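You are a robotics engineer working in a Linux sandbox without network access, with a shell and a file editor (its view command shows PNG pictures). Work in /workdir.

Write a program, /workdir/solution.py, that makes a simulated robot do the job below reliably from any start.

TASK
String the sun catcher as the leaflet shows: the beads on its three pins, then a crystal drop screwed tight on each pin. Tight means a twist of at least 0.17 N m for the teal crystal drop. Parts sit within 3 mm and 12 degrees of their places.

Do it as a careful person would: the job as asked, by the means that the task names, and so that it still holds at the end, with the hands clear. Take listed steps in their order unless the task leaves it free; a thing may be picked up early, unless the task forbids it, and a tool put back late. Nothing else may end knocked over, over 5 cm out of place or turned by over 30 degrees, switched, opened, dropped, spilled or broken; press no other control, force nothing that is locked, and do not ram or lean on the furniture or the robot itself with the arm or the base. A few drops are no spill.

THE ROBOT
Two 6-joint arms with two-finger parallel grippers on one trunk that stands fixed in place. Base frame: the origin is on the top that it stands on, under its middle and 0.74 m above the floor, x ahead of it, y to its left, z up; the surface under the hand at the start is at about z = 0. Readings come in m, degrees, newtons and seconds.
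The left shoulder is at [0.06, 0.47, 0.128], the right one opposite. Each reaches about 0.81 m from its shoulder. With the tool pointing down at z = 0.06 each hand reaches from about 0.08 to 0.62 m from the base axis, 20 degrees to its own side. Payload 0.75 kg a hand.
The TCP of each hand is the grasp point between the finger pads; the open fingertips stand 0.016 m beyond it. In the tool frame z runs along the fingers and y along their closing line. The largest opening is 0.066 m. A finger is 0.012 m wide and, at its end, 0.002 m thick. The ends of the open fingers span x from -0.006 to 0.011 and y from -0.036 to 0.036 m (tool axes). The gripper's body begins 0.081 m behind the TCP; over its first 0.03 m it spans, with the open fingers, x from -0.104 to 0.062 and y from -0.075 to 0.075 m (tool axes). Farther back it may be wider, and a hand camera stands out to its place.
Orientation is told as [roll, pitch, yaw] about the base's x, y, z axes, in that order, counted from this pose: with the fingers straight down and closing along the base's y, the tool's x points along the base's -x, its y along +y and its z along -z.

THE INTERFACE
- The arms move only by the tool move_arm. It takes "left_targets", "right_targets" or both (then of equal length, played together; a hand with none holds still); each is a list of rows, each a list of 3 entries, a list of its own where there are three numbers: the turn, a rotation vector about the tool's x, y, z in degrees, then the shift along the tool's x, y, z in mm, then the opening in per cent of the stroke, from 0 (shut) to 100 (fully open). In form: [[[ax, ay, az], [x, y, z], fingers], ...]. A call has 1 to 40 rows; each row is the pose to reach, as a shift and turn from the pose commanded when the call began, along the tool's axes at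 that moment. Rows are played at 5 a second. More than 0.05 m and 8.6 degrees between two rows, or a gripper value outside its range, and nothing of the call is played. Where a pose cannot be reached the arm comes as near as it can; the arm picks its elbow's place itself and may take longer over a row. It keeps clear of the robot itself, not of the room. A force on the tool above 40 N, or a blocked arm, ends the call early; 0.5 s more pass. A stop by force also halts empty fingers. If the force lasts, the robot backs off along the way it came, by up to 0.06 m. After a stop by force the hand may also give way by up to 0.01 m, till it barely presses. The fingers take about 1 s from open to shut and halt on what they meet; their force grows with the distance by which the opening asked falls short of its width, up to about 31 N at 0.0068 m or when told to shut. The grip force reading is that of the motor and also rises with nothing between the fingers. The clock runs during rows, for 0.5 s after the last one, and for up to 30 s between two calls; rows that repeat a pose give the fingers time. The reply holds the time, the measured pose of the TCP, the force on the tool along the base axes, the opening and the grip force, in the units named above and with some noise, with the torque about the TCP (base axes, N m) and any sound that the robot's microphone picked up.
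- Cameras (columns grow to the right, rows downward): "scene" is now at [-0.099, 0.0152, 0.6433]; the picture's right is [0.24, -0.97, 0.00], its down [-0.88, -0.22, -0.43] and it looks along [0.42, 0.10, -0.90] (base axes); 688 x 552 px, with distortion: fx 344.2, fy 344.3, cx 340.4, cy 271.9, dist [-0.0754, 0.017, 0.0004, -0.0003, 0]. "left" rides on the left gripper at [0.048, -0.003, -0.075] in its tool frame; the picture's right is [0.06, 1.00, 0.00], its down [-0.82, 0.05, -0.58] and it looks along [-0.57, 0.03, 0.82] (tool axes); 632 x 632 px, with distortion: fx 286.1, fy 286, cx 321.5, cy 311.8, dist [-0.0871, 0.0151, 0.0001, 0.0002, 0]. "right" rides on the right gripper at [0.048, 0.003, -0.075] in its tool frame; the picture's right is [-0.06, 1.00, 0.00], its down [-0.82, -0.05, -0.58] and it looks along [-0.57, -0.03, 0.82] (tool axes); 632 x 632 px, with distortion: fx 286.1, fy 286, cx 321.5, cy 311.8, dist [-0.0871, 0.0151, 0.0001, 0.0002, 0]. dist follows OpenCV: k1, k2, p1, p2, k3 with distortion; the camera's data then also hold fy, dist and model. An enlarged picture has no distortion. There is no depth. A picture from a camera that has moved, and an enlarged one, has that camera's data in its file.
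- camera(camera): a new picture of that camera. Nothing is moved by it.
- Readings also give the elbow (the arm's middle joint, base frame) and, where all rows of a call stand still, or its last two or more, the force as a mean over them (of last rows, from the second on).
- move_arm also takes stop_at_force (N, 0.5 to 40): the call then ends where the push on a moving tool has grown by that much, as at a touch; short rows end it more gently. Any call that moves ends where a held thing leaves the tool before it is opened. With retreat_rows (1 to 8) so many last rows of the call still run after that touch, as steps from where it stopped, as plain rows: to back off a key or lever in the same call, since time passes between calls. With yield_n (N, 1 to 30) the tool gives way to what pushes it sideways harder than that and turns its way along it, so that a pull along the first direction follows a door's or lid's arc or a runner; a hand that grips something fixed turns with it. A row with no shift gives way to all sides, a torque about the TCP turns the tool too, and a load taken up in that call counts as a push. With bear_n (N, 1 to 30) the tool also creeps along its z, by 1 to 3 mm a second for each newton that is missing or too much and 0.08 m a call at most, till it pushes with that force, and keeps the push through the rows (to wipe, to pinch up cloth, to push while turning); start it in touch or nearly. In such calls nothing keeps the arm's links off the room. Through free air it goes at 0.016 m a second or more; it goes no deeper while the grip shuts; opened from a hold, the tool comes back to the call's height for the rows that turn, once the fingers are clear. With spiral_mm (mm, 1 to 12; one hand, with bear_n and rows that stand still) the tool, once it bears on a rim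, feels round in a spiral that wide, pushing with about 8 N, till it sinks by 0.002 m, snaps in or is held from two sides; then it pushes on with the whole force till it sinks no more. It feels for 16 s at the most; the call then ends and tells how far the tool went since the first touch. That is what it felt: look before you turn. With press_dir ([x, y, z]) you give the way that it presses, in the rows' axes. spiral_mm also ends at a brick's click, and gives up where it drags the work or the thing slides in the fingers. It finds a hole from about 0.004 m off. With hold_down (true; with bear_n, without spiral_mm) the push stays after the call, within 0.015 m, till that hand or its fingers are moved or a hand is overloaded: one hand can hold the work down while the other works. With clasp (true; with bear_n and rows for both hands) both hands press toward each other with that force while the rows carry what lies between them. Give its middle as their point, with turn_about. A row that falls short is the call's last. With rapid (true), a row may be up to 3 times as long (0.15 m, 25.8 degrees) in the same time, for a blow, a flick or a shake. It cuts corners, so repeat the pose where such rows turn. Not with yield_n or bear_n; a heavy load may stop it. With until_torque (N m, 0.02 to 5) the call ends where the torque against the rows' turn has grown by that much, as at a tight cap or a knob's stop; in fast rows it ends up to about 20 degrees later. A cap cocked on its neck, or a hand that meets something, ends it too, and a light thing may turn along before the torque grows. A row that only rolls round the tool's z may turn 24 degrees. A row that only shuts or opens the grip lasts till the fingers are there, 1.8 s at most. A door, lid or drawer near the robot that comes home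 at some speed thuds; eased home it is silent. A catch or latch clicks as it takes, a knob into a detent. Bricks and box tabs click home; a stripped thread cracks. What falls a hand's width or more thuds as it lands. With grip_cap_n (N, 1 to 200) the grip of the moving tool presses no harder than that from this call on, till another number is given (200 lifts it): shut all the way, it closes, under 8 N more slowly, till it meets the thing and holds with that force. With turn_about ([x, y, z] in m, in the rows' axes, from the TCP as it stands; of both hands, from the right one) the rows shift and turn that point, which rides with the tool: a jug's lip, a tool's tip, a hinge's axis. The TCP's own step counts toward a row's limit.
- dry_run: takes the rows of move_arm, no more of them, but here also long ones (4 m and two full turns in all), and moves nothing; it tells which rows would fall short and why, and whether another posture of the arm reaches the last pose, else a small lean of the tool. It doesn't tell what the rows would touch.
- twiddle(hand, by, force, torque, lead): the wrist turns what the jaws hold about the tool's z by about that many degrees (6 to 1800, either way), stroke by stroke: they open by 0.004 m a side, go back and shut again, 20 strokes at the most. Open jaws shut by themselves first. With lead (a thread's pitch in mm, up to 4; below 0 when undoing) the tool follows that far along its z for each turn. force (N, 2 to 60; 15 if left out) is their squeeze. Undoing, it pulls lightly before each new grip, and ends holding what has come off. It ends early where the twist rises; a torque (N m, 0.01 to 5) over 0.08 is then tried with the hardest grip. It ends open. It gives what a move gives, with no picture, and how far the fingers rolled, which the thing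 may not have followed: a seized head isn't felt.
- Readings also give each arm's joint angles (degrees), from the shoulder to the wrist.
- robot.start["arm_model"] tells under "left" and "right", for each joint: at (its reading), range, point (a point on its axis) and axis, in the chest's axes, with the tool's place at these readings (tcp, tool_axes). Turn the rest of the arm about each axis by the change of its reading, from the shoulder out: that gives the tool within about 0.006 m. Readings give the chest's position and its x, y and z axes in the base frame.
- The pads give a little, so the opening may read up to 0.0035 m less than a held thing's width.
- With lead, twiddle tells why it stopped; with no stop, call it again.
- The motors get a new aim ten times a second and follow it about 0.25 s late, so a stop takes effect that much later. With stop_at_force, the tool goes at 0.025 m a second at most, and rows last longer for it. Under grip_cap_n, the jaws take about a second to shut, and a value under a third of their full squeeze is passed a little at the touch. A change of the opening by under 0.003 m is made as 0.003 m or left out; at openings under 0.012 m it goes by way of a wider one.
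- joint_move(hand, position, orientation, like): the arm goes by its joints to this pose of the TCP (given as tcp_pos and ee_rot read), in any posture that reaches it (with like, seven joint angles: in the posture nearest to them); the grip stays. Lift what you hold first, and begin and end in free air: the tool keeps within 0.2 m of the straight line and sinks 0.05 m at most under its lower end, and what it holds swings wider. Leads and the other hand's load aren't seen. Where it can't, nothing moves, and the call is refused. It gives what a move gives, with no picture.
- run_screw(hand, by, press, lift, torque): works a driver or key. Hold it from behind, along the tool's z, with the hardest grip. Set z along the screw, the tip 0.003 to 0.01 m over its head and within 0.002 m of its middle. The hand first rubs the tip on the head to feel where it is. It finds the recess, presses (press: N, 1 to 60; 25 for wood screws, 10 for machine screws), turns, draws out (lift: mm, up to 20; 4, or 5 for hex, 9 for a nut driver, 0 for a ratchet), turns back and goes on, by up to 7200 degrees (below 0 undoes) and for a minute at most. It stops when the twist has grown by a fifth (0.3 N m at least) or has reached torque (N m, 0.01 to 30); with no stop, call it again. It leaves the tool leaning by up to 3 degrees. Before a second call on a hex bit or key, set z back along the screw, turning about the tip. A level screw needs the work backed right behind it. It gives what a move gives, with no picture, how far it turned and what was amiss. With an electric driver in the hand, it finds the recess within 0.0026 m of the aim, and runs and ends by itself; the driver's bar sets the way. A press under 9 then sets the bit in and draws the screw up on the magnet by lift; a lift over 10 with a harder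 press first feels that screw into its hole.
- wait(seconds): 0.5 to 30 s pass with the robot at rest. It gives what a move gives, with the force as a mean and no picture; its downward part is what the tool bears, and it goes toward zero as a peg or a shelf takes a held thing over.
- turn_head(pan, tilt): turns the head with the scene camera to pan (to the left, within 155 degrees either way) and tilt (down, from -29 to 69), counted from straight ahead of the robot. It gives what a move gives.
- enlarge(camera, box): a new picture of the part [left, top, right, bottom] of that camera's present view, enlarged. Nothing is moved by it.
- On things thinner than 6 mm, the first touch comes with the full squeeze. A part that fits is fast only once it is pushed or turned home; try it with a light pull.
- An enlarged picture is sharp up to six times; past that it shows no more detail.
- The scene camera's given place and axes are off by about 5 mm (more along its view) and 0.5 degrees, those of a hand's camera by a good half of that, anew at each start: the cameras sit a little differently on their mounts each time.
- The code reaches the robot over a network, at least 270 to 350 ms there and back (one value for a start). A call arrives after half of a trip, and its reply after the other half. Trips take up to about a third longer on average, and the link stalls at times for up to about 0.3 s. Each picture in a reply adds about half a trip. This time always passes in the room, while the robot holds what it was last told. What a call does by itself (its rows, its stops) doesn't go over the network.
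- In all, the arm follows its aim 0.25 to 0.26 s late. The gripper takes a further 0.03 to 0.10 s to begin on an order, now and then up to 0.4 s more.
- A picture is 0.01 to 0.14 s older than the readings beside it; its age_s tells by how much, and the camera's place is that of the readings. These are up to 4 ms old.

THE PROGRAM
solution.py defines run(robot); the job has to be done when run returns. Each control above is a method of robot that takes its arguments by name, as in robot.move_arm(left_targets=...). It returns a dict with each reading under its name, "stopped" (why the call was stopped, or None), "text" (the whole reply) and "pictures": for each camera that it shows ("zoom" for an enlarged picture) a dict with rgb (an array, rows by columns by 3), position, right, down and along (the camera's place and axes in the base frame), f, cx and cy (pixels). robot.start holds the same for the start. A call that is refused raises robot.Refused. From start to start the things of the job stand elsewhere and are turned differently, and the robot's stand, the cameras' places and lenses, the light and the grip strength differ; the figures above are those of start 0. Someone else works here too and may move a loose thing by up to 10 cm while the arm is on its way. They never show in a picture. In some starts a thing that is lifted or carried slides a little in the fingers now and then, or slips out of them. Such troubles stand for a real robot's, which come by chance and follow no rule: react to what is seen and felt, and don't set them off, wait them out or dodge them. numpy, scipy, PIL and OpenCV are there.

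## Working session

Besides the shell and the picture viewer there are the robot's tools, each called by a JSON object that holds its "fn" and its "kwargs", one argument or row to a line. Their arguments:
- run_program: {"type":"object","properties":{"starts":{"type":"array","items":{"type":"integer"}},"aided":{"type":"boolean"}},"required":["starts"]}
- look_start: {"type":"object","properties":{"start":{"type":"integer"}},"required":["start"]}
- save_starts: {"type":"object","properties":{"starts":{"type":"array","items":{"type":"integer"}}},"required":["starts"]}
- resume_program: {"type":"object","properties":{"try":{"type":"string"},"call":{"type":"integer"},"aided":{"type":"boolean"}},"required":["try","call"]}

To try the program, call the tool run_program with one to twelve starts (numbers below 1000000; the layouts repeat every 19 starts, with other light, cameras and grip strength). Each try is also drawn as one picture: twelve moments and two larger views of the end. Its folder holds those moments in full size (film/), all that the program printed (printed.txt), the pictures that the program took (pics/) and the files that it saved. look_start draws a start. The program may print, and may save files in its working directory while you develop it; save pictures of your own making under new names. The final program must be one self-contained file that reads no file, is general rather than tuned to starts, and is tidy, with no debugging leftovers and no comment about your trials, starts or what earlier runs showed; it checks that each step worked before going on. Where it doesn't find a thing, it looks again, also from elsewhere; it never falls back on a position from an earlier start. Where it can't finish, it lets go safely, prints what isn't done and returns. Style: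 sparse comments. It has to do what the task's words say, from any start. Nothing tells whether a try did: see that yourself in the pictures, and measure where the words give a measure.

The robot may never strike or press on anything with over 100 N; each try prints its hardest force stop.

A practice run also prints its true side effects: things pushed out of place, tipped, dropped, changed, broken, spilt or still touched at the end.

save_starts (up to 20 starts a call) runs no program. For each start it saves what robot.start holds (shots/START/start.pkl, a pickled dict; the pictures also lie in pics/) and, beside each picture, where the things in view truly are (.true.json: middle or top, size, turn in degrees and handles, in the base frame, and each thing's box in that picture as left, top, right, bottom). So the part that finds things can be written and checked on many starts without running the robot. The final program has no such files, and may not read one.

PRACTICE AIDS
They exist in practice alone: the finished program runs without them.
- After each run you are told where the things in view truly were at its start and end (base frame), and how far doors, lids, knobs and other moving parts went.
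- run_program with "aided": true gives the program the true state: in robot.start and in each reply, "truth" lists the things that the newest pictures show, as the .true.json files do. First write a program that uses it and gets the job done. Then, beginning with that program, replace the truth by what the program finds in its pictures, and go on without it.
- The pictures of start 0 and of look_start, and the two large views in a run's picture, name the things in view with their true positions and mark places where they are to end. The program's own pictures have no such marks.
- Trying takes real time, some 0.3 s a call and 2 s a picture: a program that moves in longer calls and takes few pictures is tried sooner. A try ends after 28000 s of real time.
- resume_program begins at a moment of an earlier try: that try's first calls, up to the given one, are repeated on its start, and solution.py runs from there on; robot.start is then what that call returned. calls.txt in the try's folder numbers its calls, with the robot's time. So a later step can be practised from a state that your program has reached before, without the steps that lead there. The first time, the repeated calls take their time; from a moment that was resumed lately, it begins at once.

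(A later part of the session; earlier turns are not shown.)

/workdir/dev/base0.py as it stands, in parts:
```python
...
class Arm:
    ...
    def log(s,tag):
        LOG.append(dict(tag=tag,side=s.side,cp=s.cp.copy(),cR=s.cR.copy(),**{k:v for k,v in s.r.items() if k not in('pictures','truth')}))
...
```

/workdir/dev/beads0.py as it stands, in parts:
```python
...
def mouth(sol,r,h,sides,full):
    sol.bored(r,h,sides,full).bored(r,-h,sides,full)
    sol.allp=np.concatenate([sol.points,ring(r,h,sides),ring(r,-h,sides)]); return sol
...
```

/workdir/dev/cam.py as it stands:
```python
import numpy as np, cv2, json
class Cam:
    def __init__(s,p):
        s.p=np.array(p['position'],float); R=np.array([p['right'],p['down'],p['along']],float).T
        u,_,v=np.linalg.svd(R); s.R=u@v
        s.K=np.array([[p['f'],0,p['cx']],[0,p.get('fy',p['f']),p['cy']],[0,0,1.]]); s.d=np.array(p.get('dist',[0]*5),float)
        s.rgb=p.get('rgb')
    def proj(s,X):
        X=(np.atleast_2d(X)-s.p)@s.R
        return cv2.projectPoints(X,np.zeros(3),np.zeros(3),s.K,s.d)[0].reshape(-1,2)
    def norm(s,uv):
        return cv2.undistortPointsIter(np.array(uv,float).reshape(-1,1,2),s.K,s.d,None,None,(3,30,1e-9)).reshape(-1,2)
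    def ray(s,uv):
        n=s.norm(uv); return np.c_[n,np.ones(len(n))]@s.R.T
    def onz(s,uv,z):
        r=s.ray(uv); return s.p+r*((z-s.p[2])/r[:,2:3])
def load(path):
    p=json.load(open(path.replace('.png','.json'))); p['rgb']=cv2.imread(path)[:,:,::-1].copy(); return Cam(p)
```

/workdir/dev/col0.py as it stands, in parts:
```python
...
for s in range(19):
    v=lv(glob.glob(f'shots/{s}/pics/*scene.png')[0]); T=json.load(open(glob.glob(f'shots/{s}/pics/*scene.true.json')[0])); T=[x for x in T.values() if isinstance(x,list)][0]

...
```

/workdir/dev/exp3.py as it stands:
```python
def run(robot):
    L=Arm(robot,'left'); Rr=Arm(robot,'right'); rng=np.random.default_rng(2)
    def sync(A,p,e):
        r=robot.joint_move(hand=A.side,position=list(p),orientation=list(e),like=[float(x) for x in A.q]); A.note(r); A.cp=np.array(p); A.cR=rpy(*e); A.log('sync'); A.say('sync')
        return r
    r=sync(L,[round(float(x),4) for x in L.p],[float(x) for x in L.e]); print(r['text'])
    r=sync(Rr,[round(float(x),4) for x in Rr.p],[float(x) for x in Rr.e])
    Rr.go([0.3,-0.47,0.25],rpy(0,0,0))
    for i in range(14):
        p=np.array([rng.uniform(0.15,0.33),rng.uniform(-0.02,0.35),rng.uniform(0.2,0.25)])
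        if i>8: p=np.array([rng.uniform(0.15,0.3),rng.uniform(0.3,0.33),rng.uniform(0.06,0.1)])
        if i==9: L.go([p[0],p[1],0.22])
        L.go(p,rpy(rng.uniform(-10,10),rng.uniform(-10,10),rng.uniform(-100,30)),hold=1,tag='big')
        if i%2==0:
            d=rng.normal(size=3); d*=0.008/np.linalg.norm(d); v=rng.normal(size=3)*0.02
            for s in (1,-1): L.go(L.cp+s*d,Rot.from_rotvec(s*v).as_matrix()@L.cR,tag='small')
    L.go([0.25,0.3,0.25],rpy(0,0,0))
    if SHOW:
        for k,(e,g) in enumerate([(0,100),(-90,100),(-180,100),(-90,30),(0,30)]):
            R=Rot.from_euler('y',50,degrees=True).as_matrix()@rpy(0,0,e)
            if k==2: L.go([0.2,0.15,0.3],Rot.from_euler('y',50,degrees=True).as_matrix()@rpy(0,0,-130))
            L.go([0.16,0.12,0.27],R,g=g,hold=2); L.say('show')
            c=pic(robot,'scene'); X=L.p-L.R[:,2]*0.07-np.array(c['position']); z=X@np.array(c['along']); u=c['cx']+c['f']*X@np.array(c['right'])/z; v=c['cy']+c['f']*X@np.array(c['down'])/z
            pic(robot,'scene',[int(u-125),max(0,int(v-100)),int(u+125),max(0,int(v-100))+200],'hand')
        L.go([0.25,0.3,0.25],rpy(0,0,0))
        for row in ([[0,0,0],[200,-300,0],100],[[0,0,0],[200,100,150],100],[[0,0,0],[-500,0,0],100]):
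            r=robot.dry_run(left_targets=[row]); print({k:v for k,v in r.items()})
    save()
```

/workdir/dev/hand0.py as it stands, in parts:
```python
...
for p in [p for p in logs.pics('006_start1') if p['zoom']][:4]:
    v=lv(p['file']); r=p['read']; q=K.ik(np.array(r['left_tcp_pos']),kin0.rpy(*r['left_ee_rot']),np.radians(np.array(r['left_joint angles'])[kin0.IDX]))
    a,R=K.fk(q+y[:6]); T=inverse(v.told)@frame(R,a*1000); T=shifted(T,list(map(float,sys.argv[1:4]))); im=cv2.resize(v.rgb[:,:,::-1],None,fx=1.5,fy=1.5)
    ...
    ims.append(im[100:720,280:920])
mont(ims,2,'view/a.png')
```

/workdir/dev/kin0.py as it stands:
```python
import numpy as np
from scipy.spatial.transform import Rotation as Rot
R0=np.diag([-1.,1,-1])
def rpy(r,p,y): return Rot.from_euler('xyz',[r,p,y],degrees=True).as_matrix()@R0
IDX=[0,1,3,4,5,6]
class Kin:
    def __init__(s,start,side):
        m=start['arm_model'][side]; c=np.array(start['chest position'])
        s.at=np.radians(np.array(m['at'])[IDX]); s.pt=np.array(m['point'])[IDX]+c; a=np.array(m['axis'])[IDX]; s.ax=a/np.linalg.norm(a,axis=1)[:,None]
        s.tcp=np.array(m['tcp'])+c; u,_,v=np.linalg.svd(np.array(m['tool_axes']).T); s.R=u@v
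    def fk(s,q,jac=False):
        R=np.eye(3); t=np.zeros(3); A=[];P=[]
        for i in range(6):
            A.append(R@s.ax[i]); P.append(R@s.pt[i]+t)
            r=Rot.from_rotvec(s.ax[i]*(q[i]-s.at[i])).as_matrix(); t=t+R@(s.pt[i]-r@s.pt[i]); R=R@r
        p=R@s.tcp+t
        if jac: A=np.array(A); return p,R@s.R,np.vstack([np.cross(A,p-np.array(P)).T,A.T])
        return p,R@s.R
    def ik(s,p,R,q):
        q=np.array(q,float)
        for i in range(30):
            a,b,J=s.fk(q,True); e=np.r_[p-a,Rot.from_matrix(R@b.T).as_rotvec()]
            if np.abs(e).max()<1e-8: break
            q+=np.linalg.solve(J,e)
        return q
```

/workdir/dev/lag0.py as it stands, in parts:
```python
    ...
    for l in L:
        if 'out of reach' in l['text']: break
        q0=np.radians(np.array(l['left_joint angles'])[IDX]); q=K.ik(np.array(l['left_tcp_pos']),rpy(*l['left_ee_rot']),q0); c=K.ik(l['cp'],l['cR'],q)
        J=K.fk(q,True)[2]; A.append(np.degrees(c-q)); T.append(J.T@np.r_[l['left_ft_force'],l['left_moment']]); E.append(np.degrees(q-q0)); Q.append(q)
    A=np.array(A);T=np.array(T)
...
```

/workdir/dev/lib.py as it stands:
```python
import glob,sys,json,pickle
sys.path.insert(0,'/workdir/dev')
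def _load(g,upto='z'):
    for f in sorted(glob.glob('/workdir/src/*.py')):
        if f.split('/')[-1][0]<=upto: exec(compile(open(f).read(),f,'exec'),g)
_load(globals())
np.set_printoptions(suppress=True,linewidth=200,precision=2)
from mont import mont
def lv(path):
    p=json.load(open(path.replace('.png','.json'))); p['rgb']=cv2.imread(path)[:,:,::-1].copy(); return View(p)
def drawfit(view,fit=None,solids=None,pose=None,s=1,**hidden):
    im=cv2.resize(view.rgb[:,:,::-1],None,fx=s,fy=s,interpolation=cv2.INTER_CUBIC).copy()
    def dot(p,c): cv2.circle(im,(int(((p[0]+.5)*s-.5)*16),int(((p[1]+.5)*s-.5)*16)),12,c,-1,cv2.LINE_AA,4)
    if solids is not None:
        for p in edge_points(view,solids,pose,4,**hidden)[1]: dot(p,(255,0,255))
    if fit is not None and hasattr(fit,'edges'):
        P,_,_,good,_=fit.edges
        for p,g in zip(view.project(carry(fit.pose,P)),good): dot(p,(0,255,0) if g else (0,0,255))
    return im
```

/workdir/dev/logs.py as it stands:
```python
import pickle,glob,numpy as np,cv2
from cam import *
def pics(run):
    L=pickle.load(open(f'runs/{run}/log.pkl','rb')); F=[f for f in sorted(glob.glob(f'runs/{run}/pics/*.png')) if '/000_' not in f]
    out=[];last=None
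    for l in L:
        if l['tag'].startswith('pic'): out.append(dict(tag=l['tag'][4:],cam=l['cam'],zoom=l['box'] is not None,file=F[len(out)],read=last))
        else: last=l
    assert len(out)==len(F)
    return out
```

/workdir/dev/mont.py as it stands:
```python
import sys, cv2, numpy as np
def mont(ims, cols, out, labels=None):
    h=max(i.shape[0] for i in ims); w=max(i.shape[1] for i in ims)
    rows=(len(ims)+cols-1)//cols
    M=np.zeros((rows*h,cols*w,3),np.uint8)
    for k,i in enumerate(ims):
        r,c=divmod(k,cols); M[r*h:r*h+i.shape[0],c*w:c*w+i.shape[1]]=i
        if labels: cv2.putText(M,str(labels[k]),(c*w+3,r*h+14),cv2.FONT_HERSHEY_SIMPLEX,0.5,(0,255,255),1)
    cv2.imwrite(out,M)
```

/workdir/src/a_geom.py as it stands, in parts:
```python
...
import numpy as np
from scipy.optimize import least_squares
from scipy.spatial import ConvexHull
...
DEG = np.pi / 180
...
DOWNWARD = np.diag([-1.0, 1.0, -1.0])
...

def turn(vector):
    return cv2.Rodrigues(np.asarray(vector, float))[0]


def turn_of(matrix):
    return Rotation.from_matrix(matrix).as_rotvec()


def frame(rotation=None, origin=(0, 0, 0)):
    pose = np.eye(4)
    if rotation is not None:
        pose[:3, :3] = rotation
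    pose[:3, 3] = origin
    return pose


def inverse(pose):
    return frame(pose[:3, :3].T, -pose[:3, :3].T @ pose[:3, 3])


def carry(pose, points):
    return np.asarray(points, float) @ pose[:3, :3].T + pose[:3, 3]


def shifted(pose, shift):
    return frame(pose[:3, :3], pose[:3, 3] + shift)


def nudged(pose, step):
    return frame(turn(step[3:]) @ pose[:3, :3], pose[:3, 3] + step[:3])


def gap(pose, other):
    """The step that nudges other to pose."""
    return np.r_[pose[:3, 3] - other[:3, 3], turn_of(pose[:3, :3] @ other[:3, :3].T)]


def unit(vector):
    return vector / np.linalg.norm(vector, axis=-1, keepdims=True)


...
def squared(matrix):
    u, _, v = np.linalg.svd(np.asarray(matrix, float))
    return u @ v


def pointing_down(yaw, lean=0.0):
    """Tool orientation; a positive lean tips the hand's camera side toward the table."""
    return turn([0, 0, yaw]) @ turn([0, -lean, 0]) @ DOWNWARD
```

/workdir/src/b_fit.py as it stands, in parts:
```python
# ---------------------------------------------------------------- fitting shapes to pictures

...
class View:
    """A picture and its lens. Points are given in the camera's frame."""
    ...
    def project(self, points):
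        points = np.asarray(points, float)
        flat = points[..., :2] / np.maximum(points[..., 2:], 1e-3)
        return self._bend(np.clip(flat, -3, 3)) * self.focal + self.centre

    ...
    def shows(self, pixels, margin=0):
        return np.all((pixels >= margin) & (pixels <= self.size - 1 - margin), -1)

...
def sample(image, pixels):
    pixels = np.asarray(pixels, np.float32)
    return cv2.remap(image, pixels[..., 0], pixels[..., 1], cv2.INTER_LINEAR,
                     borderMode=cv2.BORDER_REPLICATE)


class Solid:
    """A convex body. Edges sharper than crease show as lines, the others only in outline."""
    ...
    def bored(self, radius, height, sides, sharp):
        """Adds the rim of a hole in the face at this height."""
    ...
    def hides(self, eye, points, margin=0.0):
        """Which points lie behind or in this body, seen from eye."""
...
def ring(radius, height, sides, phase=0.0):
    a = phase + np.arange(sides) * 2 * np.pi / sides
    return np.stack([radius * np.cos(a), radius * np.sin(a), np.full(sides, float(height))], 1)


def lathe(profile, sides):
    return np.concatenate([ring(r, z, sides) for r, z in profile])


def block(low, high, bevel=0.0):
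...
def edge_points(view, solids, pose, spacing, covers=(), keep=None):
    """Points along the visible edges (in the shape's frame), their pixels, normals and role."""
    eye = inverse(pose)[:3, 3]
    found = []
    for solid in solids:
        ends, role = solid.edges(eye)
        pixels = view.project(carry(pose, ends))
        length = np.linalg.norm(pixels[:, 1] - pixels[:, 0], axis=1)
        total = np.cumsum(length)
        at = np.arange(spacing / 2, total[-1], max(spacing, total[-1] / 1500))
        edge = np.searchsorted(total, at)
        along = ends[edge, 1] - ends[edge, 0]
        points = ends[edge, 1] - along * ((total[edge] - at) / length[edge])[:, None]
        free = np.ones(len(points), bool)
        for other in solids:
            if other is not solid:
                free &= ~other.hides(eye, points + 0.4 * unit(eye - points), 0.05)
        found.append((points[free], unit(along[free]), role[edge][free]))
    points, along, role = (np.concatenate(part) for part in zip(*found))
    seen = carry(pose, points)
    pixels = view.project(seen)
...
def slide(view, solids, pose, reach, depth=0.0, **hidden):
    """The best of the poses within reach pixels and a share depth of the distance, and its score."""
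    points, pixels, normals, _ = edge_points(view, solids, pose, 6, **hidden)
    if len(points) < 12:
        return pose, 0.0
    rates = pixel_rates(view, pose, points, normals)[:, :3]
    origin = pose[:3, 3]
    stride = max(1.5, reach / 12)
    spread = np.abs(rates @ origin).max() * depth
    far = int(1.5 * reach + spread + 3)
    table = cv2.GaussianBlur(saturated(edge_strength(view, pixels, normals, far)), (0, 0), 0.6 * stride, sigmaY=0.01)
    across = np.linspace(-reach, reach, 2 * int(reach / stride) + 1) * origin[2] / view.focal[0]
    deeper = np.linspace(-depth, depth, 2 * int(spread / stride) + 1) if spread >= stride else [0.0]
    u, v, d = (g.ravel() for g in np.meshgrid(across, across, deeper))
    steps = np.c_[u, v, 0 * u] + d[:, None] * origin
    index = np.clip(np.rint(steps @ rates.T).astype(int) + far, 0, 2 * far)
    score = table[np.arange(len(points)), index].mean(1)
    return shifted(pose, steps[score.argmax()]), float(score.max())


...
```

```bash
cd /workdir; python3 - <<'E'
s=open('src/a_geom.py').read()
a=s.index('def turn(vector)'); b=s.index('def unit(')
s=s[:a]+'''def turn(vector):
    return Rotation.from_rotvec(vector).as_matrix()


def turn_of(matrix):
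    return Rotation.from_matrix(matrix).as_rotvec()


def frame(rotation=None, origin=(0, 0, 0)):
    rotation = np.eye(3) if rotation is None else rotation
    pose = np.zeros(np.broadcast_shapes(np.shape(rotation)[:-2], np.shape(origin)[:-1]) + (4, 4))
    pose[..., :3, :3], pose[..., :3, 3], pose[..., 3, 3] = rotation, origin, 1
    return pose


def inverse(pose):
    return np.linalg.inv(pose)


def carry(pose, points):
    points = np.asarray(points, float)
    if points.ndim == 1:
        return pose[..., :3, :3] @ points + pose[..., :3, 3]
    return points @ np.swapaxes(pose[..., :3, :3], -1, -2) + pose[..., None, :3, 3]


def shifted(pose, shift):
    return frame(pose[..., :3, :3], pose[..., :3, 3] + shift)


def nudged(pose, step):
    return frame(turn(step[..., 3:]) @ pose[..., :3, :3], pose[..., :3, 3] + step[..., :3])


def gap(pose, other):
    """The step that nudges other to pose."""
    rotation = pose[..., :3, :3] @ np.swapaxes(other[..., :3, :3], -1, -2)
    return np.concatenate([pose[..., :3, 3] - other[..., :3, 3], turn_of(rotation)], -1)


def length(vector):
    return np.linalg.norm(vector, axis=-1)


'''+s[b:]
s=s.replace('''def pointing_down(yaw, lean=0.0):
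    """Tool orientation; a positive lean tips the hand's camera side toward the table."""
    return turn([0, 0, yaw]) @ turn([0, -lean, 0]) @ DOWNWARD
''','''def pointing_down(yaw, lean=0.0, cant=0.0):
    """Tool orientation; a positive lean tips the hand's camera side toward the table."""
    angles = np.stack(np.broadcast_arrays(yaw, cant, -np.asarray(lean)), -1)
    return Rotation.from_euler("ZXY", angles).as_matrix() @ DOWNWARD


def spread(along, across, axis):
    """A covariance with one deviation along the axis and another across it."""
    part = np.outer(axis, axis) / np.dot(axis, axis)
    return along ** 2 * part + across ** 2 * (np.eye(3) - part)
''').replace("from scipy.optimize","from scipy.linalg import block_diag\nfrom scipy.optimize")
open('src/a_geom.py','w').write(s)
s=open('src/b_fit.py').read()
s=s.replace("length = np.linalg.norm(pixels[:, 1] - pixels[:, 0], axis=1)\n        total = np.cumsum(length)","spans = length(pixels[:, 1] - pixels[:, 0])\n        total = np.cumsum(spans)").replace("/ length[edge]","/ spans[edge]")
s=s.replace("spread = np.abs(rates @ origin)","swell = np.abs(rates @ origin)").replace("reach + spread + 3","reach + swell + 3").replace("int(spread / stride) + 1) if spread >= stride","int(swell / stride) + 1) if swell >= stride")
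open('src/b_fit.py','w').write(s)
E
cat > src/c_shapes.py <<'E'

# ---------------------------------------------------------------- the kit

class Kind:
    """A kind of part. Its frame lies in its middle, with z along the hole."""

    def __init__(self, name, solids, facets=0):
        self.name, self.solids, self.facets = name, solids, facets
        self.points = np.concatenate([solid.points for solid in solids])
        self.half = -self.points[:, 2].min()
        self.radius = length(self.points[:, :2]).max()
        self.width = 2 * self.radius * (np.cos(np.pi / facets) if facets else 1)
        self.bulk = length(self.points).max()

    def resting(self, rotation):
        """The height of its middle when it lies on the table like this."""
        return -(self.points @ rotation[2]).min()


def bead(name, profile, mouth, facets=0):
    both = [(r, -z) for r, z in profile if z > 0] + profile
    solid = Solid(lathe(both, facets or 36), 0.2 if facets else 0.75)
    for sign in (1, -1):
        solid.bored(mouth[0], sign * mouth[1], facets or 24, bool(facets))
    return Kind(name, [solid], facets)


def arc(radius, half):
    return [(radius * np.cos(a), radius * np.sin(a)) for a in np.linspace(0, np.arcsin(half / radius), 7)]


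GOLD = bead("gold", [(8, 3.8), (7, 5)], (2.4, 4.5))
RED = bead("red", arc(10, 8.5), (2.25, 7.6))
WHITE = bead("white", arc(9, 7.5), (2.23, 6.5))
ORANGE = bead("orange", [(12, 4.5), (7, 9.5)], (3.1, 9.5), 12)
BLUE = bead("blue", [(8.5, 0), (8.4, 2.5), (8, 5), (7.2, 7.5), (5.9, 10)], (2.3, 9.1))
GREEN = bead("green", [(9, 4.5), (6, 7.5)], (3.1, 7.5), 12)
DROP = Kind("teal", [Solid(lathe([(7.2, -18.5), (7.7, -18), (7.7, -10.3), (7.2, -9.8)], 32)),
                     Solid(lathe([(6.4, -9.8), (10, -4.6), (10, 4.35), (5.5, 13.3), (0.8, 18.3)], 8), 0.15)], 8)
KINDS = {kind.name: kind for kind in (GOLD, RED, WHITE, ORANGE, BLUE, GREEN, DROP)}

BAR_TOP = 43.0
TIPS = np.array([[0, 0, 160.4], [0, 55, 109.3], [0, -55, 109.3]])
STRINGS = ([GOLD, RED, WHITE, ORANGE, WHITE, BLUE, GREEN], [GOLD, BLUE, WHITE, GREEN], [GOLD, BLUE, WHITE, GREEN])
STAND = [Solid(block([-34.9, -80, 0], [34.9, 80, 11.7], 2.2)),
         Solid(block([-4, -69.5, 36.1], [4, 69.5, BAR_TOP], 0.4))]
STAND += [Solid(lathe([(1.4, BAR_TOP - 0.3), (1.4, z - 1), (0.9, z)], 16) + [x, y, 0]) for x, y, z in TIPS]
CLAMPS = [Solid(block([-16, y - 17.7, 11], [16, y + 17.7, 38])) for y in (-45, 45)]

FINGERTIP = 16.0
FINGER = np.array([[-3, 0, 16], [7.5, 0, 16], [-3, 2, 16], [7.5, 2, 16], [-28, 0, -48], [31, 0, -48],
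                   [-28, 26, -48], [31, 26, -48], [-24, 0, -66], [24, 0, -66], [-24, 26, -66], [24, 26, -66]])
FINGER_PLANES = Solid(FINGER).planes
HAND_BOXES = np.array([[[-27, -75, -100], [27, 75, -66]], [[26, -12, -92], [62, 12, -68]],
                       [[-106, -23, -132], [-58, 23, -88]], [[-60, -25, -150], [24, 25, -98]],
                       [[-42, -42, -235], [42, 42, -140]]], float)
E
cat > src/d_arm.py <<'E'

# ---------------------------------------------------------------- the arms

class Trouble(Exception):
    """A step did not work out."""


class Arm:
    """One arm with its camera. Joint angles are the motors' readings; tool() is the true pose."""

    STROKE = 66.0
    DOUBT = np.r_[np.array([1, 1, 1, 4, 4, 5]) * DEG, np.full(4, 0.7 * DEG), np.full(3, 3.0), np.full(3, 0.4 * DEG)]
    CHOICES = np.array([[(n >> j) & 1 for j in range(6)] for n in range(1, 64)], bool)

    def __init__(self, robot, side):
        self.robot, self.side = robot, side
        self.sign = 1 if side == "left" else -1
        model, chest = robot.start["arm_model"][side], 1000 * np.array(robot.start["chest position"])
        real = np.ptp(model["range"], axis=1) > 0
        self.home = np.array(model["at"])[real] * DEG
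        self.limits = (np.array(model["range"])[real] + [4, -4]) * DEG
        self.limits[2, 0] = 27 * DEG
        self.axes = unit(np.array(model["axis"])[real])
        self.pivots = 1000 * np.array(model["point"])[real] + chest
        self.shoulder = self.pivots[1]
        self.screws = np.zeros((6, 4, 4))
        self.screws[:, :3, :3] = np.cross(np.eye(3), self.axes[:, None])
        self.screws[:, :3, 3] = np.cross(self.pivots, self.axes)
        self.tcp = frame(squared(np.array(model["tool_axes"]).T), 1000 * np.array(model["tcp"]) + chest)
        self.lens = View(robot.start["pictures"][side])
        self.told_mount = inverse(self.tcp) @ self.lens.told
        # Joint offsets, joint give under load, and the camera's seat.
        self.errors = np.zeros(16)
        # For each joint: how far its command rests from it, and the half width of its friction band.
        self.drag = np.array([[0, 0.35], [0, 0.5], [0, 0.5], [0, 0.3], [0, 0.22], [0, 0.42]]) * DEG
        self.drag_doubt = np.tile(np.diag([0.6, 0.15]) ** 2, (6, 1, 1)) * DEG ** 2
        self.joints, self.aim, self.opening = self.home, self.home, self.STROKE
        self.note(robot.start)

    def chain(self, joints):
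        """The tool's pose, its rates by joint, and the joints' places, for exact joint angles."""
        joints = np.asarray(joints)
        pose = np.broadcast_to(np.eye(4), joints.shape[:-1] + (4, 4))
        axes, pivots = [], []
        for j, screw in enumerate(self.screws):
            axes.append(pose[..., :3, :3] @ self.axes[j])
            pivots.append(carry(pose, self.pivots[j]))
            a = (joints[..., j] - self.home[j])[..., None, None]
            pose = pose @ (np.eye(4) + np.sin(a) * screw + (1 - np.cos(a)) * screw @ screw)
        pose, axes, pivots = pose @ self.tcp, np.stack(axes, -2), np.stack(pivots, -2)
        rates = np.concatenate([np.cross(axes, pose[..., None, :3, 3] - pivots), axes], -1)
        return pose, np.swapaxes(rates, -1, -2), pivots

    def links(self, joints, errors=None):
        errors = self.errors if errors is None else errors
        true = joints + errors[:6]
        true[..., 1:5] += errors[6:10] * self.chain(joints)[1][..., 2, 1:5] / 400
        return self.chain(true)

    def tool(self, joints=None):
        return self.links(self.joints if joints is None else joints)[0]

    def mount(self, errors=None):
        return nudged(self.told_mount, (self.errors if errors is None else errors)[10:])

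    def camera(self, joints, errors=None):
        return self.links(joints, errors)[0] @ self.mount(errors)

    def converge(self, poses, joints, model):
        for _ in range(30):
            reached, rates, _ = model(joints)
            scale = np.array([1, 1, 1, 200, 200, 200])
            miss, rates = gap(poses, reached) * scale, rates * scale[:, None]
            if np.abs(miss).max() < 1e-3:
                break
            across = np.swapaxes(rates, -1, -2)
            step = np.linalg.solve(across @ rates + 4 * np.eye(6), across @ miss[..., None])[..., 0]
            joints = joints + step / np.maximum(1, np.abs(step).max(-1, keepdims=True) / 0.5)
        return joints, length(miss) < 0.1

    def solve(self, poses, seed=None):
        """Joint angles that truly give these poses, and whether they are in reach."""
        if seed is None:
            wrist = carry(poses, [0, 0, -200]) - self.shoulder
            seed = np.broadcast_to([0, 0, 1.4, 0, 1.4, 0], wrist.shape[:-1] + (6,)).copy()
            seed[..., 0] = np.arctan2(wrist[..., 1], wrist[..., 0]) * self.axes[0, 2]
            plain, rates, _ = self.chain(seed)
            seed[..., 5] = (gap(poses, plain)[..., 3:] * rates[..., 3:, 5]).sum(-1)
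        joints, found = self.converge(poses, seed, self.links)
        joints = (joints + np.pi) % (2 * np.pi) - np.pi
        inside = ((joints > self.limits[:, 0]) & (joints < self.limits[:, 1])).all(-1)
        return joints, found & inside & (joints[..., 4] > 12 * DEG)

    def note(self, reply):
        rotation = Rotation.from_euler("xyz", reply[self.side + "_ee_rot"], degrees=True).as_matrix()
        pose = frame(rotation @ DOWNWARD, 1000 * np.array(reply[self.side + "_tcp_pos"]))
        seed = np.delete(reply[self.side + "_joint angles"], 2) * DEG
        self.joints = self.converge(pose, seed, self.chain)[0]
        self.width = 1000 * reply[self.side + "_width"]
        self.force = np.array(reply[self.side + "_ft_force"])

    def look(self, centre=None, radius=None):
        """A picture of the hand's camera, enlarged round a ball in its frame if one is given."""
        view = take_picture(self.robot, self.side, self.lens, centre, radius)
        self.joints = view.joints = self.converge(view.told @ inverse(self.told_mount), self.joints, self.chain)[0]
        return view

    def rows(self, aims, opening):
        steps = gap(self.chain(aims)[0], self.chain(aims[:1])[0])
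        steps = steps.reshape(-1, 2, 3) @ self.chain(aims[0])[0][:3, :3]
        return [[(spin / DEG).tolist(), shift.tolist(), 100 * opening / self.STROKE] for shift, spin in steps[1:]]

    def command(self, aims, **options):
        aims = np.vstack([self.aim, aims])
        poses = self.chain(aims)[0]
        steps = gap(poses[1:], poses[:-1])
        parts = np.maximum(length(steps[:, :3]) / 45, length(steps[:, 3:]) / (8.2 * DEG)).astype(int) + 1
        aims = np.vstack([aims[0]] + [np.linspace(a, b, n + 1)[1:] for a, b, n in zip(aims, aims[1:], parts)])
        for first in range(0, len(aims) - 1, 40):
            some = aims[first:first + 41]
            reply = self.robot.move_arm(**{self.side + "_targets": self.rows(some, self.opening)}, **options)
            self.aim = some[-1]
            self.note(reply)
            if reply["stopped"] or "short" in reply["text"] or "out of reach" in reply["text"]:
                self.forget_aim()
                raise Trouble(f"the {self.side} arm was stopped: {reply['stopped'] or 'out of reach'}")

    def forget_aim(self):
        self.aim = self.joints + self.drag[:, 0]
        self.drag_doubt[:, 0, 0] += (0.5 * DEG) ** 2

    def play(self, path, free=True):
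        """Goes through these joint angles, each led by its friction. In free air it learns that friction."""
        path, before = np.atleast_2d(path), self.joints
        steps = np.diff(np.vstack([before, path]), axis=0)
        way = np.clip(steps / (0.03 * DEG), -1, 1)
        aims = path + self.drag[:, 0] + way * self.drag[:, 1]
        self.command(np.vstack([aims, aims[-1], path[-1] + self.drag[:, 0]]))
        far = length((path[-1] - before) * [0.5, 1, 1, 0.5, 0.5, 0.1])
        self.drag_doubt += np.diag([0.012 * far + 0.03 * DEG, 0.003 * far + 0.005 * DEG]) ** 2
        if free:
            effect = np.stack([np.ones(6), way[-1]], 1)
            noise = 0.08 * DEG + 0.04 * np.minimum(np.abs(steps[-1]), 3 * DEG)
            shared = (self.drag_doubt @ effect[..., None])[..., 0]
            gain = shared / ((shared * effect).sum(1) + noise ** 2)[:, None]
            self.drag += gain * np.clip(path[-1] - self.joints, -1.5 * DEG, 1.5 * DEG)[:, None]
            self.drag[:, 1] = np.clip(self.drag[:, 1], 0.05 * DEG, 1.5 * DEG)
            self.drag_doubt -= gain[..., None] * shared[:, None]

    def line(self, start, goal, stride=30):
        """Joint angles along a straight way between two postures; None if it leaves the reach."""
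        ends = self.tool(np.array([start, goal]))[:, :3, 3]
        turning = np.abs(goal - start).max()
        count = int(max(length(ends[1] - ends[0]) / stride, turning / (7 * DEG))) + 1
        share = np.linspace(0, 1, count + 1)[1:, None]
        seeds = start + share * (goal - start)
        path, found = self.solve(frame(self.tool(seeds)[:, :3, :3], ends[0] + share * (ends[1] - ends[0])), seeds)
        return path if found.all() else None

    def go(self, pose, stride=15, free=True):
        goal, found = self.solve(pose, self.joints)
        path = self.line(self.joints, goal, stride) if found else None
        if path is None:
            raise Trouble(f"a pose is out of the {self.side} arm's reach")
        self.play(path, free)

    def settle(self, pose, point, sideways, height, tries=7):
        """Brings a point of the tool to where pose puts it, by the joints that add the least scatter."""
        weights = 1 / np.array([sideways, sideways, height, 2.5 * DEG, 2.5 * DEG, 5 * DEG])
        spot = frame(None, point)
        for attempt in range(tries + 1):
            tool, rates, _ = self.links(self.joints)
            miss = gap(pose @ spot, tool @ spot) * weights
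            if length(miss[:2]) < 1 and abs(miss[2]) < 1 and length(miss[3:]) < 1:
                return True
            if attempt == tries:
                return False
            rates[:3] += np.cross(rates[3:].T, tool[:3, :3] @ point).T
            rates = rates * weights[:, None] * self.CHOICES[:, None]
            steps = np.linalg.pinv(rates) @ miss
            left = miss - (rates @ steps[..., None])[..., 0]
            cost = (left ** 2).sum(1) + (rates ** 2).sum((1, 2)) * (0.1 * DEG) ** 2 + 0.01 * self.CHOICES.sum(1)
            self.play(self.joints + steps[cost.argmin()])

    def grip(self, opening):
        self.opening = float(np.clip(opening, 0, self.STROKE))
        self.command([self.aim] * 2)


def take_picture(robot, camera, lens, centre=None, radius=None):
    if centre is None:
        return View(robot.camera(camera=camera)["pictures"][camera])
    corners = lens.project(centre + radius * unit(block([-1, -1, -1], [1, 1, 1]) * [1, 1, 0.3]))
    size = np.clip(1.35 * np.ptp(corners, axis=0).max() / lens.size[1], 1 / 6, 1) * lens.size
    low = np.clip(corners.mean(0) - size / 2, 0, lens.size - size)
    box = [int(n) for n in np.r_[low, low + size]]
    return View(robot.enlarge(camera=camera, box=box)["pictures"]["zoom"])
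E
cat > dev/t_arm.py <<'E'
from lib import *
import time
class R: pass
for s in range(19):
    r=R(); r.start=pickle.load(open(f'shots/{s}/start.pkl','rb')); A=Arm(r,'left'); B=Arm(r,'right')
    print(s,A.tool()[:3,3].round(),B.tool()[:3,3].round(),A.told_mount[:3,3],r.start['head pan, tilt'])
t=time.time(); yaw,lean=np.meshgrid(np.arange(-180,180,15)*DEG,np.arange(-30,31,15)*DEG)
for a,p in ((A,[250,100,20]),(A,[110,350,20]),(B,[400,-100,20])):
    q,ok=a.solve(frame(pointing_down(yaw.ravel(),lean.ravel()),p)); print(ok.mean(),time.time()-t,np.degrees(q[ok]).min(0),np.degrees(q[ok]).max(0))
E
python3 dev/t_arm.py
```

```text
0 [321. 149. 218.] [ 328. -128.  218.] [ 46.24  -1.99 -75.51] [14.0, 64.5]
1 [336. 387. 255.] [ 395. -469.  202.] [ 47.59  -3.85 -75.52] [15.4, 61.4]
2 [350. 229. 242.] [343. -75. 216.] [ 46.86  -3.83 -75.24] [5.8, 56.1]
3 [332. 255. 250.] [340. -87. 217.] [ 46.84  -3.72 -75.45] [13.2, 61.4]
4 [301. 187. 278.] [ 335. -107.  244.] [ 46.82  -1.74 -75.41] [6.3, 60.8]
5 [289. 204. 304.] [ 328. -129.  218.] [ 48.03  -1.87 -75.4 ] [13.8, 65.3]
6 [305. 180. 256.] [ 335. -109.  217.] [ 47.78  -3.52 -75.24] [1.0, 65.2]
7 [345. 236. 219.] [280. -65. 243.] [ 48.15  -1.65 -75.2 ] [12.8, 64.0]
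8 [312. 280. 337.] [287.  -5. 216.] [ 47.77  -1.98 -75.46] [-2.7, 59.1]
9 [371. 402. 266.] [285. -30. 216.] [ 48.09  -3.8  -75.29] [9.6, 62.3]
10 [367. 199. 218.] [ 324. -138.  217.] [ 48.55  -2.81 -75.65] [7.0, 64.3]
11 [342.  90. 256.] [ 296. -193.  261.] [ 46.54  -3.12 -75.48] [4.0, 55.5]
12 [342.  87. 217.] [ 322. -142.  218.] [ 47.25  -4.17 -75.42] [2.6, 63.1]
13 [295. 298. 331.] [287. -11. 216.] [ 46.62  -1.7  -75.3 ] [8.0, 62.3]
14 [310. 171. 256.] [345. -69. 237.] [ 46.49  -2.25 -75.54] [3.5, 55.1]
15 [416. 360. 219.] [286. -31. 260.] [ 48.28  -2.3  -74.98] [18.5, 60.8]
16 [331. 429. 244.] [ 394. -469.  202.] [ 46.39  -3.42 -75.39] [12.1, 63.5]
17 [373. 188. 218.] [ 322. -141.  218.] [ 48.43  -3.46 -75.37] [10.9, 67.3]
18 [363. 338. 267.] [349. -36. 216.] [ 46.05  -2.94 -75.68] [16.7, 52.2]
0.9666666666666667 0.006216526031494141 [  48.95   10.22   72.99  -44.41   13.07 -168.76] [ 76.72  41.04 126.84  44.45  95.99 170.98]
0.8666666666666667 0.01323246955871582 [  17.22  -44.47  144.85  -39.49   40.68 -167.09] [117.56  -2.57 171.8   39.48  67.71 166.9 ]
0.9166666666666666 0.02253270149230957 [  36.     22.53   31.54  -37.09   21.03 -164.75] [ 58.89  62.46 106.58  36.87 113.53 168.87]
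```

```bash
cd /workdir; cat > dev/t2.py <<'E'
from lib import *
import kin0
class R: pass
for s in range(0,19,3):
    r=R(); r.start=S=pickle.load(open(f'shots/{s}/start.pkl','rb')); A=Arm(r,'left')
    T=frame(kin0.rpy(*S['left_ee_rot']),1000*np.array(S['left_tcp_pos'])); g=gap(T,A.tcp); M=inverse(T)@A.lens.told
    print(s,g[:3],g[3:]/DEG,M[:3,3],turn_of(M[:3,:3])/DEG,(A.joints-A.home)/DEG)
import logs
for p in logs.pics('005_start1')[:60:6]:
    v=lv(p['file']); S=p['read']; T=frame(kin0.rpy(*S['left_ee_rot']),1000*np.array(S['left_tcp_pos'])); M=inverse(T)@v.told; print(M[:3,3],turn_of(M[:3,:3])/DEG)
E
python3 dev/t2.py
```

```text
0 [-0.2 -0.1  0.1] [0.   0.   0.01] [ 46.05  -1.87 -75.4 ] [-28.04 -26.51  83.59] [ 0.03 -0.   -0.01  0.    0.02  0.04]
3 [-0.2  0.   0.1] [ 0.05  0.03 -0.01] [ 46.68  -3.66 -75.33] [-28.1  -26.5   83.57] [ 0.03  0.01 -0.03 -0.02  0.08  0.02]
6 [0.3 0.1 0.1] [0.02 0.04 0.01] [ 48.14  -3.59 -75.1 ] [-28.07 -26.47  83.64] [-0.05  0.06 -0.09  0.02  0.08 -0.04]
9 [-0.4  0.1  0.1] [ 0.03 -0.03 -0.02] [ 47.65  -3.87 -75.23] [-27.98 -26.53  83.53] [ 0.02 -0.09  0.08 -0.04 -0.01 -0.  ]
12 [-0.1 -0.1 -0.1] [ 0.02 -0.02 -0.04] [ 47.12  -4.07 -75.54] [-28.09 -26.44  83.49] [ 0.03  0.01  0.01 -0.03 -0.01 -0.01]
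15 [ 0.1 -0.2 -0.1] [-0.03 -0.03 -0.02] [ 48.35  -2.16 -75.1 ] [-28.11 -26.42  83.62] [ 0.01  0.01  0.01  0.02 -0.05 -0.01]
18 [-0.1 -0.3  0.2] [ 0.01 -0.05 -0.  ] [ 45.89  -2.62 -75.51] [-28.09 -26.41  83.61] [ 0.07 -0.01 -0.02 -0.03  0.    0.07]
[ 47.09  -3.81 -75.66] [-28.   -26.42  83.63]
[ 47.15  -2.1  -75.56] [-28.03 -26.51  83.61]
[ 46.74  -3.2  -75.4 ] [-27.98 -26.44  83.62]
[ 46.72  -2.96 -75.42] [-28.09 -26.43  83.66]
[ 46.65  -2.31 -74.97] [-27.98 -26.46  83.61]
[ 47.04  -1.86 -75.04] [-28.03 -26.51  83.58]
[ 46.43  -3.18 -75.34] [-27.99 -26.42  83.66]
[ 46.38  -3.1  -75.14] [-28.03 -26.36  83.63]
[ 46.86  -3.14 -75.4 ] [-28.06 -26.43  83.66]
[ 47.39  -3.59 -75.35] [-28.05 -26.37  83.7 ]
```

```bash
cd /workdir; cat > dev/t2.py <<'E'
from lib import *
import kin0,logs
for side in('left','right'):
    A=[];y=[];t=[]
    for p in logs.pics('005_start1'):
        if p['cam']!=side: continue
        v=json.load(open(p['file'].replace('.png','.json'))); S=p['read']; R=kin0.rpy(*S[side+'_ee_rot']); A.append(np.c_[R,np.eye(3)]); y.append(1000*(np.array(v['position'])-S[side+'_tcp_pos'])); t.append(S['time_s'])
    A=np.array(A); y=np.array(y); w=np.linalg.lstsq(A.reshape(-1,6),y.ravel(),rcond=None)[0]; print(side,w,(y-A@w).std(0),len(y)); print((y-A@w)[::8].T)
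E
python3 dev/t2.py
```

```text
left [ 47.56  -2.9  -75.19   0.23  -0.86   0.07] [0.19 0.17 0.21] 96
[[ 0.23 -0.27  0.    0.18 -0.12 -0.28 -0.08 -0.17 -0.15 -0.    0.13  0.03]
 [-0.06  0.14  0.03 -0.14  0.14  0.12  0.12  0.23 -0.15  0.03 -0.04  0.06]
 [ 0.39  0.27  0.09  0.12  0.05 -0.18 -0.17  0.05 -0.04  0.25 -0.24 -0.19]]
right [ 47.53   2.79 -75.16   0.5   -0.34  -0.19] [0.22 0.16 0.58] 22
[[ 0.12 -0.01  0.2 ]
 [ 0.22 -0.13 -0.23]
 [-2.56 -0.19  0.25]]
```

```bash
cd /workdir; python3 - <<'E'
s=open('src/d_arm.py').read()
s=s.replace("""        self.told_mount = inverse(self.tcp) @ self.lens.told
""","""        self.told_mount = frame((inverse(self.tcp) @ self.lens.told)[:3, :3], [47.55, -2.85 * self.sign, -75.17])
        self.picture_offset = gap(self.lens.told, self.tcp @ self.told_mount)[:3]
""").replace("""        self.joints = view.joints = self.converge(view.told @ inverse(self.told_mount), self.joints, self.chain)[0]
""","""        pose = shifted(view.told, -self.picture_offset) @ inverse(self.told_mount)
        self.joints = view.joints = self.converge(pose, self.joints, self.chain)[0]
""")
open('src/d_arm.py','w').write(s)
E
cat > src/e_plan.py <<'E'

# ---------------------------------------------------------------- finding things on the table

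# Name: hue (degrees), the hue's leeway, least saturation, greatest saturation, lightness range.
COLOURS = {"red": (8, 24, 0.4, 9, -2, 0.3), "orange": (-58, 16, 0.62, 9, -1.2, 0.3),
           "gold": (-77, 13, 0.22, 0.95, -1.2, 0.6), "green": (-153, 16, 0.55, 9, -2, 0.2),
           "teal": (172, 16, 0.18, 0.8, -0.5, 0.5), "blue": (120, 16, 0.4, 9, -2, 0.3),
           "purple": (72, 25, 0.35, 9, -2, 0.3), "white": (0, 180, 0, 0.12, 0.11, 2),
           "black": (0, 180, 0, 0.25, -4, -0.7), "plate": (-155, 25, 0.14, 0.55, -1.6, -0.4)}


class Flat:
    """A picture laid flat on the table, with colours relative to the bare top."""

    CELL, CORNER, SHAPE, HEIGHT = 1.25, np.array([-90.0, -700.0]), (620, 1040), 8.0

    def __init__(self, view, camera):
        self.eye = camera[:3, 3]
        seen = carry(inverse(camera), self.place(np.stack(np.indices(self.SHAPE), -1)))
        pixels = view.project(seen)
        self.shown = view.shows(pixels) & (seen[..., 2] > 0.5 * length(seen))
        rgb = cv2.GaussianBlur(sample(view.rgb, pixels), (0, 0), 0.8)
        grey = self.shown & (rgb.min(2) > 75) & (rgb.min(2) > 0.7 * rgb.max(2))
        usual = np.median(rgb[grey], axis=0) if grey.any() else np.full(3, 150)
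        top = cv2.medianBlur(np.where(grey[..., None], rgb, usual).astype(np.uint8), 61)
        self.brightness = np.log(rgb.mean(2, dtype=np.float32) + 8)
        logs = np.log((rgb + np.float32(8)) / (top + np.float32(8)))
        self.light = logs.mean(2)
        self.colour = (logs[..., 0] - logs[..., 1]) + 1j * (logs[..., 2] - logs[..., 1])

    def place(self, cells):
        flat = self.CORNER + self.CELL * np.asarray(cells)
        return np.concatenate([flat, np.full_like(flat[..., :1], self.HEIGHT)], -1)

    def patches(self, name):
        hue, leeway, pale, rich, dark, bright = COLOURS[name]
        strength = np.abs(self.colour)
        mask = (self.shown & (strength >= pale) & (strength < rich) & (self.light > dark) & (self.light < bright)
                & ((self.colour * np.exp(-1j * hue * DEG)).real >= strength * np.cos(leeway * DEG)))
        mask = cv2.morphologyEx(mask.astype(np.uint8), cv2.MORPH_CLOSE, np.ones((4, 4)))
        for outline in cv2.findContours(mask, cv2.RETR_EXTERNAL, cv2.CHAIN_APPROX_SIMPLE)[0]:
            hull = cv2.convexHull(outline)[:, 0, ::-1]
            yield np.ascontiguousarray(hull), cv2.contourArea(outline) * self.CELL ** 2

    def spots(self, screens):
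        """The small things in view as (colour, place), leaving out what the screens cover."""
        found = []
        for name in ("teal", "red", "orange", "green", "blue", "purple", "gold", "white", "black"):
            for hull, area in self.patches(name):
                if area < 35:
                    continue
                moments = cv2.moments(hull)
                place = self.place([moments["m10"] / moments["m00"], moments["m01"] / moments["m00"]])
                stretch = length(self.eye - place) / self.eye[2]
                narrow, wide = np.sort(cv2.minAreaRect(hull)[1]) * self.CELL
                if not (moments["m00"] * self.CELL ** 2 > 75 * stretch and 8 < narrow < 32 and wide < 38 * stretch):
                    continue
                if any(length(place - other) < (27 if (kind, name) == ("teal", "gold") else 14) for kind, other in found):
                    continue
                if not any(screen.hides(self.eye, place[None])[0] for screen in screens):
                    found.append((name, place))
        return found

    def plates(self):
        """Poses of the dark green slabs that could be the stand's plate, the nearest to the eye first."""
        found = []
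        for hull, area in self.patches("plate"):
            centre, size, spin = cv2.minAreaRect(hull)
            narrow, wide = np.sort(size) * self.CELL
            if area > 2500 and 135 < wide < 200 and 50 < narrow < 110:
                yaw = (spin + (90 if size[0] > size[1] else 0) + 90) % 180 - 90
                found.append(frame(turn(UP * yaw * DEG), self.place(centre) * [1, 1, 0]))
        return sorted(found, key=lambda pose: length(pose[:3, 3] - self.eye))

    def sheets(self, beyond):
        """The two ends of the foot of each standing leaflet: a long, straight step from top to paper."""
        feet = []
        cells = np.stack(np.indices((self.SHAPE[0] // 2, self.SHAPE[1] // 2)), -1) * 2.0
        evidence = []
        for slope in np.linspace(-0.36, 0.36, 49):
            sheared = cells + slope * (cells[..., 1:] - self.SHAPE[1] / 2) * [1, 0]
            bright = sample(self.brightness, sheared[..., ::-1])
            shown = sample(self.shown.astype(np.float32), sheared[..., ::-1]) > 0.9
            paper, top = np.roll(bright, -1, 0), np.maximum(np.roll(bright, 1, 0), np.roll(bright, 5, 0))
            good = shown & (self.place(sheared)[..., 0] > beyond) & (sheared[..., 0] < self.SHAPE[0] - 4)
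            step = np.where(good & (top > np.median(bright[shown]) - 0.7), np.clip(paper - top, 0, 0.14), 0)
            evidence.append((sheared, step - 0.05))
        for _ in range(2):
            best = (4.0, None)
            for sheared, step in evidence:
                total = np.cumsum(step, 1)
                gain = total - np.minimum.accumulate(total, 1)
                row, last = np.unravel_index(gain.argmax(), gain.shape)
                if gain[row, last] > best[0]:
                    best = gain[row, last], sheared[row, [total[row, :last].argmin(), last]]
            if best[1] is None:
                break
            ends = self.place(best[1])
            feet.append(ends + (ends - self.eye) * self.HEIGHT / (self.eye[2] - self.HEIGHT))
            for _, step in evidence:
                step[:, max(int(best[1][0, 1] / 2) - 10, 0):int(best[1][1, 1] / 2) + 10] = -1
        return feet


def sheet_corners(foot, margin=0.0):
    along = unit(foot[1] - foot[0])
    rise = 310 * np.cos(SHEET_LEAN) * UP + 310 * np.sin(SHEET_LEAN) * np.cross(along, UP)
    ends = foot + np.outer([-margin, margin], along)
    return np.vstack([ends, ends + rise])


SHEET_LEAN = 20 * DEG
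E
cat > dev/t_flat.py <<'E'
from lib import *
import time
ims=[]
for s in range(19):
    f=glob.glob(f'shots/{s}/pics/*scene.png')[0]; v=lv(f); T=json.load(open(f.replace('.png','.true.json')))['things']; t=time.time()
    F=Flat(v,v.told); pl=F.plates(); feet=F.sheets(pl[0][0,3]+50)
    scr=[Solid(np.vstack([sheet_corners(ft,10)+[d,0,0] for d in(-4,5)])) for ft in feet]+[Solid(carry(pl[0],so.points)) for so in STAND[:1]+CLAMPS]
    sp=F.spots(scr); t=time.time()-t
    miss=[];used=set();err=[]
    for th in T:
        c=1000*np.array(th['centre']); k=th['name'].split()[0]; d=[length((p-c)[:2]) if n==k else 999 for n,p in sp]; i=int(np.argmin(d))
        if d[i]>16: miss.append((k,c[:2].astype(int).tolist()))
        else: used.add(i); err.append(d[i])
    ex=[(n,p[:2].astype(int).tolist()) for i,(n,p) in enumerate(sp) if i not in used and n not in('purple','teal','black') and p[1]>pl[0][1,3]-400]
    print(s,'%.1fs'%t,len(pl),pl[0][:2,3].round(),[ft[:,:2].astype(int).ravel().tolist() for ft in feet],'err %.0f'%np.mean(err),'teal',sum(n=='teal' for n,p in sp),'MISS',miss,'EXTRA',ex)
    if str(s) in sys.argv:
        im=cv2.resize(v.rgb[:,:,::-1],None,fx=1.4,fy=1.4); pr=lambda P:((v.project(carry(inverse(v.told),P))+.5)*1.4).astype(int)
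        for ft in feet: cv2.polylines(im,[pr(sheet_corners(ft))[[0,1,3,2]]],True,(0,0,255))
        for c,rz in (([60,470,0],[(105,0),(100,18),(72,40),(68,80),(55,150)]),([60,-470,0],[(105,0),(100,18),(72,40),(68,80),(55,150)]),([0,0,0],[(55,0),(45,20),(22,60),(22,200),(22,400)])):
            for r,z in rz: cv2.polylines(im,[pr(ring(r,z,40)+c)],True,(0,255,255))
        ims.append(im)
if ims: mont(ims,2,'view/a.png')
E
python3 dev/t_flat.py 2 16
```

```text
0 0.7s 2 [240. 115.] [[424, -663, 439, 336]] err 8 teal 3 MISS [] EXTRA []
1 0.6s 2 [236. 106.] [[418, -50, 463, 371], [428, -708, 428, -331]] err 6 teal 3 MISS [] EXTRA []
2 0.6s 2 [292.  57.] [[448, -113, 537, 311], [492, -572, 487, -387]] err 9 teal 3 MISS [('white', [554, -198])] EXTRA [('red', [679, 394]), ('red', [672, 371]), ('white', [566, -209]), ('white', [329, 583])]
3 0.7s 1 [281.  59.] [[502, -177, 502, 245], [463, -605, 467, -374]] err 4 teal 3 MISS [] EXTRA [('white', [677, 396]), ('white', [322, 578]), ('white', [-57, 63]), ('white', [-58, -71])]
4 0.6s 1 [295.  62.] [[548, -184, 459, 237], [489, -691, 489, -382]] err 11 teal 3 MISS [] EXTRA [('gold', [663, 492]), ('white', [331, 584]), ('white', [-13, 30]), ('white', [-49, -37])]
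5 0.6s 2 [288. 168.] [[467, 17, 518, 437], [486, -673, 480, -255]] err 9 teal 3 MISS [] EXTRA [('gold', [667, 590])]
6 0.6s 2 [292.  61.] [[428, -169, 440, 260], [479, -708, 484, -377]] err 8 teal 3 MISS [] EXTRA [('red', [675, 369]), ('white', [-11, 28]), ('white', [-47, -41]), ('white', [-50, 39])]
7 0.6s 1 [292.  62.] [[528, -174, 464, 252], [489, -673, 489, -379]] err 9 teal 3 MISS [] EXTRA [('red', [673, 380]), ('white', [321, 584]), ('white', [-13, 28]), ('white', [-46, -46])]
8 0.6s 1 [296.  68.] [[477, -121, 490, 311], [646, -584, 648, -450]] err 13 teal 3 MISS [('white', [371, 89]), ('red', [329, 178]), ('green', [358, 8]), ('gold', [399, 310])] EXTRA [('red', [341, 187]), ('gold', [410, 321]), ('white', [386, 98]), ('white', [-49, -67]), ('white', [-50, -24])]
9 0.6s 1 [288.  71.] [[489, -91, 521, 341], [481, -491, 479, -367]] err 11 teal 3 MISS [] EXTRA [('white', [323, 591])]
10 0.6s 2 [284.  64.] [[527, -141, 470, 278], [474, -686, 474, -369]] err 4 teal 3 MISS [] EXTRA [('white', [319, 582]), ('white', [-57, 40])]
11 0.6s 2 [236.  61.] [[438, -177, 482, 245], [433, -708, 428, -372]] err 4 teal 3 MISS [] EXTRA [('red', [614, 372]), ('white', [637, 391]), ('white', [299, 581])]
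12 0.6s 1 [284.  69.] [[467, -617, 491, 167]] err 9 teal 3 MISS [] EXTRA [('red', [666, 383]), ('white', [319, 586])]
13 0.7s 1 [289.  66.] [[485, -195, 460, 230]] err 7 teal 3 MISS [] EXTRA [('red', [664, 382]), ('white', [314, 585]), ('white', [-13, 31]), ('white', [-53, -72]), ('white', [-48, -41])]
14 0.7s 2 [298.  69.] [[467, -164, 474, 313], [492, -508, 492, -372]] err 14 teal 3 MISS [('blue', [242, 204]), ('green', [282, 308]), ('red', [443, 287]), ('white', [287, -125]), ('white', [402, -194]), ('green', [404, 60]), ('gold', [365, 386]), ('blue', [359, 15]), ('teal', [384, -122])] EXTRA [('red', [459, 300]), ('green', [418, 68]), ('green', [293, 319]), ('blue', [375, 24]), ('blue', [255, 215]), ('gold', [376, 398]), ('white', [419, -190]), ('white', [335, 590]), ('white', [302, -118])]
15 0.6s 1 [282. 116.] [[480, -149, 487, 278], [474, -503, 474, -321]] err 6 teal 3 MISS [] EXTRA [('red', [662, 426])]
16 0.6s 2 [237.  61.] [[440, -174, 401, 252], [424, -708, 429, -374]] err 4 teal 3 MISS [] EXTRA [('red', [620, 376]), ('white', [653, 398]), ('white', [297, 585]), ('white', [-18, 24])]
17 0.6s 1 [292.  65.] [[500, -207, 506, 217], [479, -615, 479, -369]] err 9 teal 3 MISS [] EXTRA [('white', [320, 584]), ('white', [-41, -45])]
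18 0.6s 2 [291. 159.] [[482, -23, 495, 404], [657, -708, 666, -514]] err 7 teal 3 MISS [] EXTRA []
```

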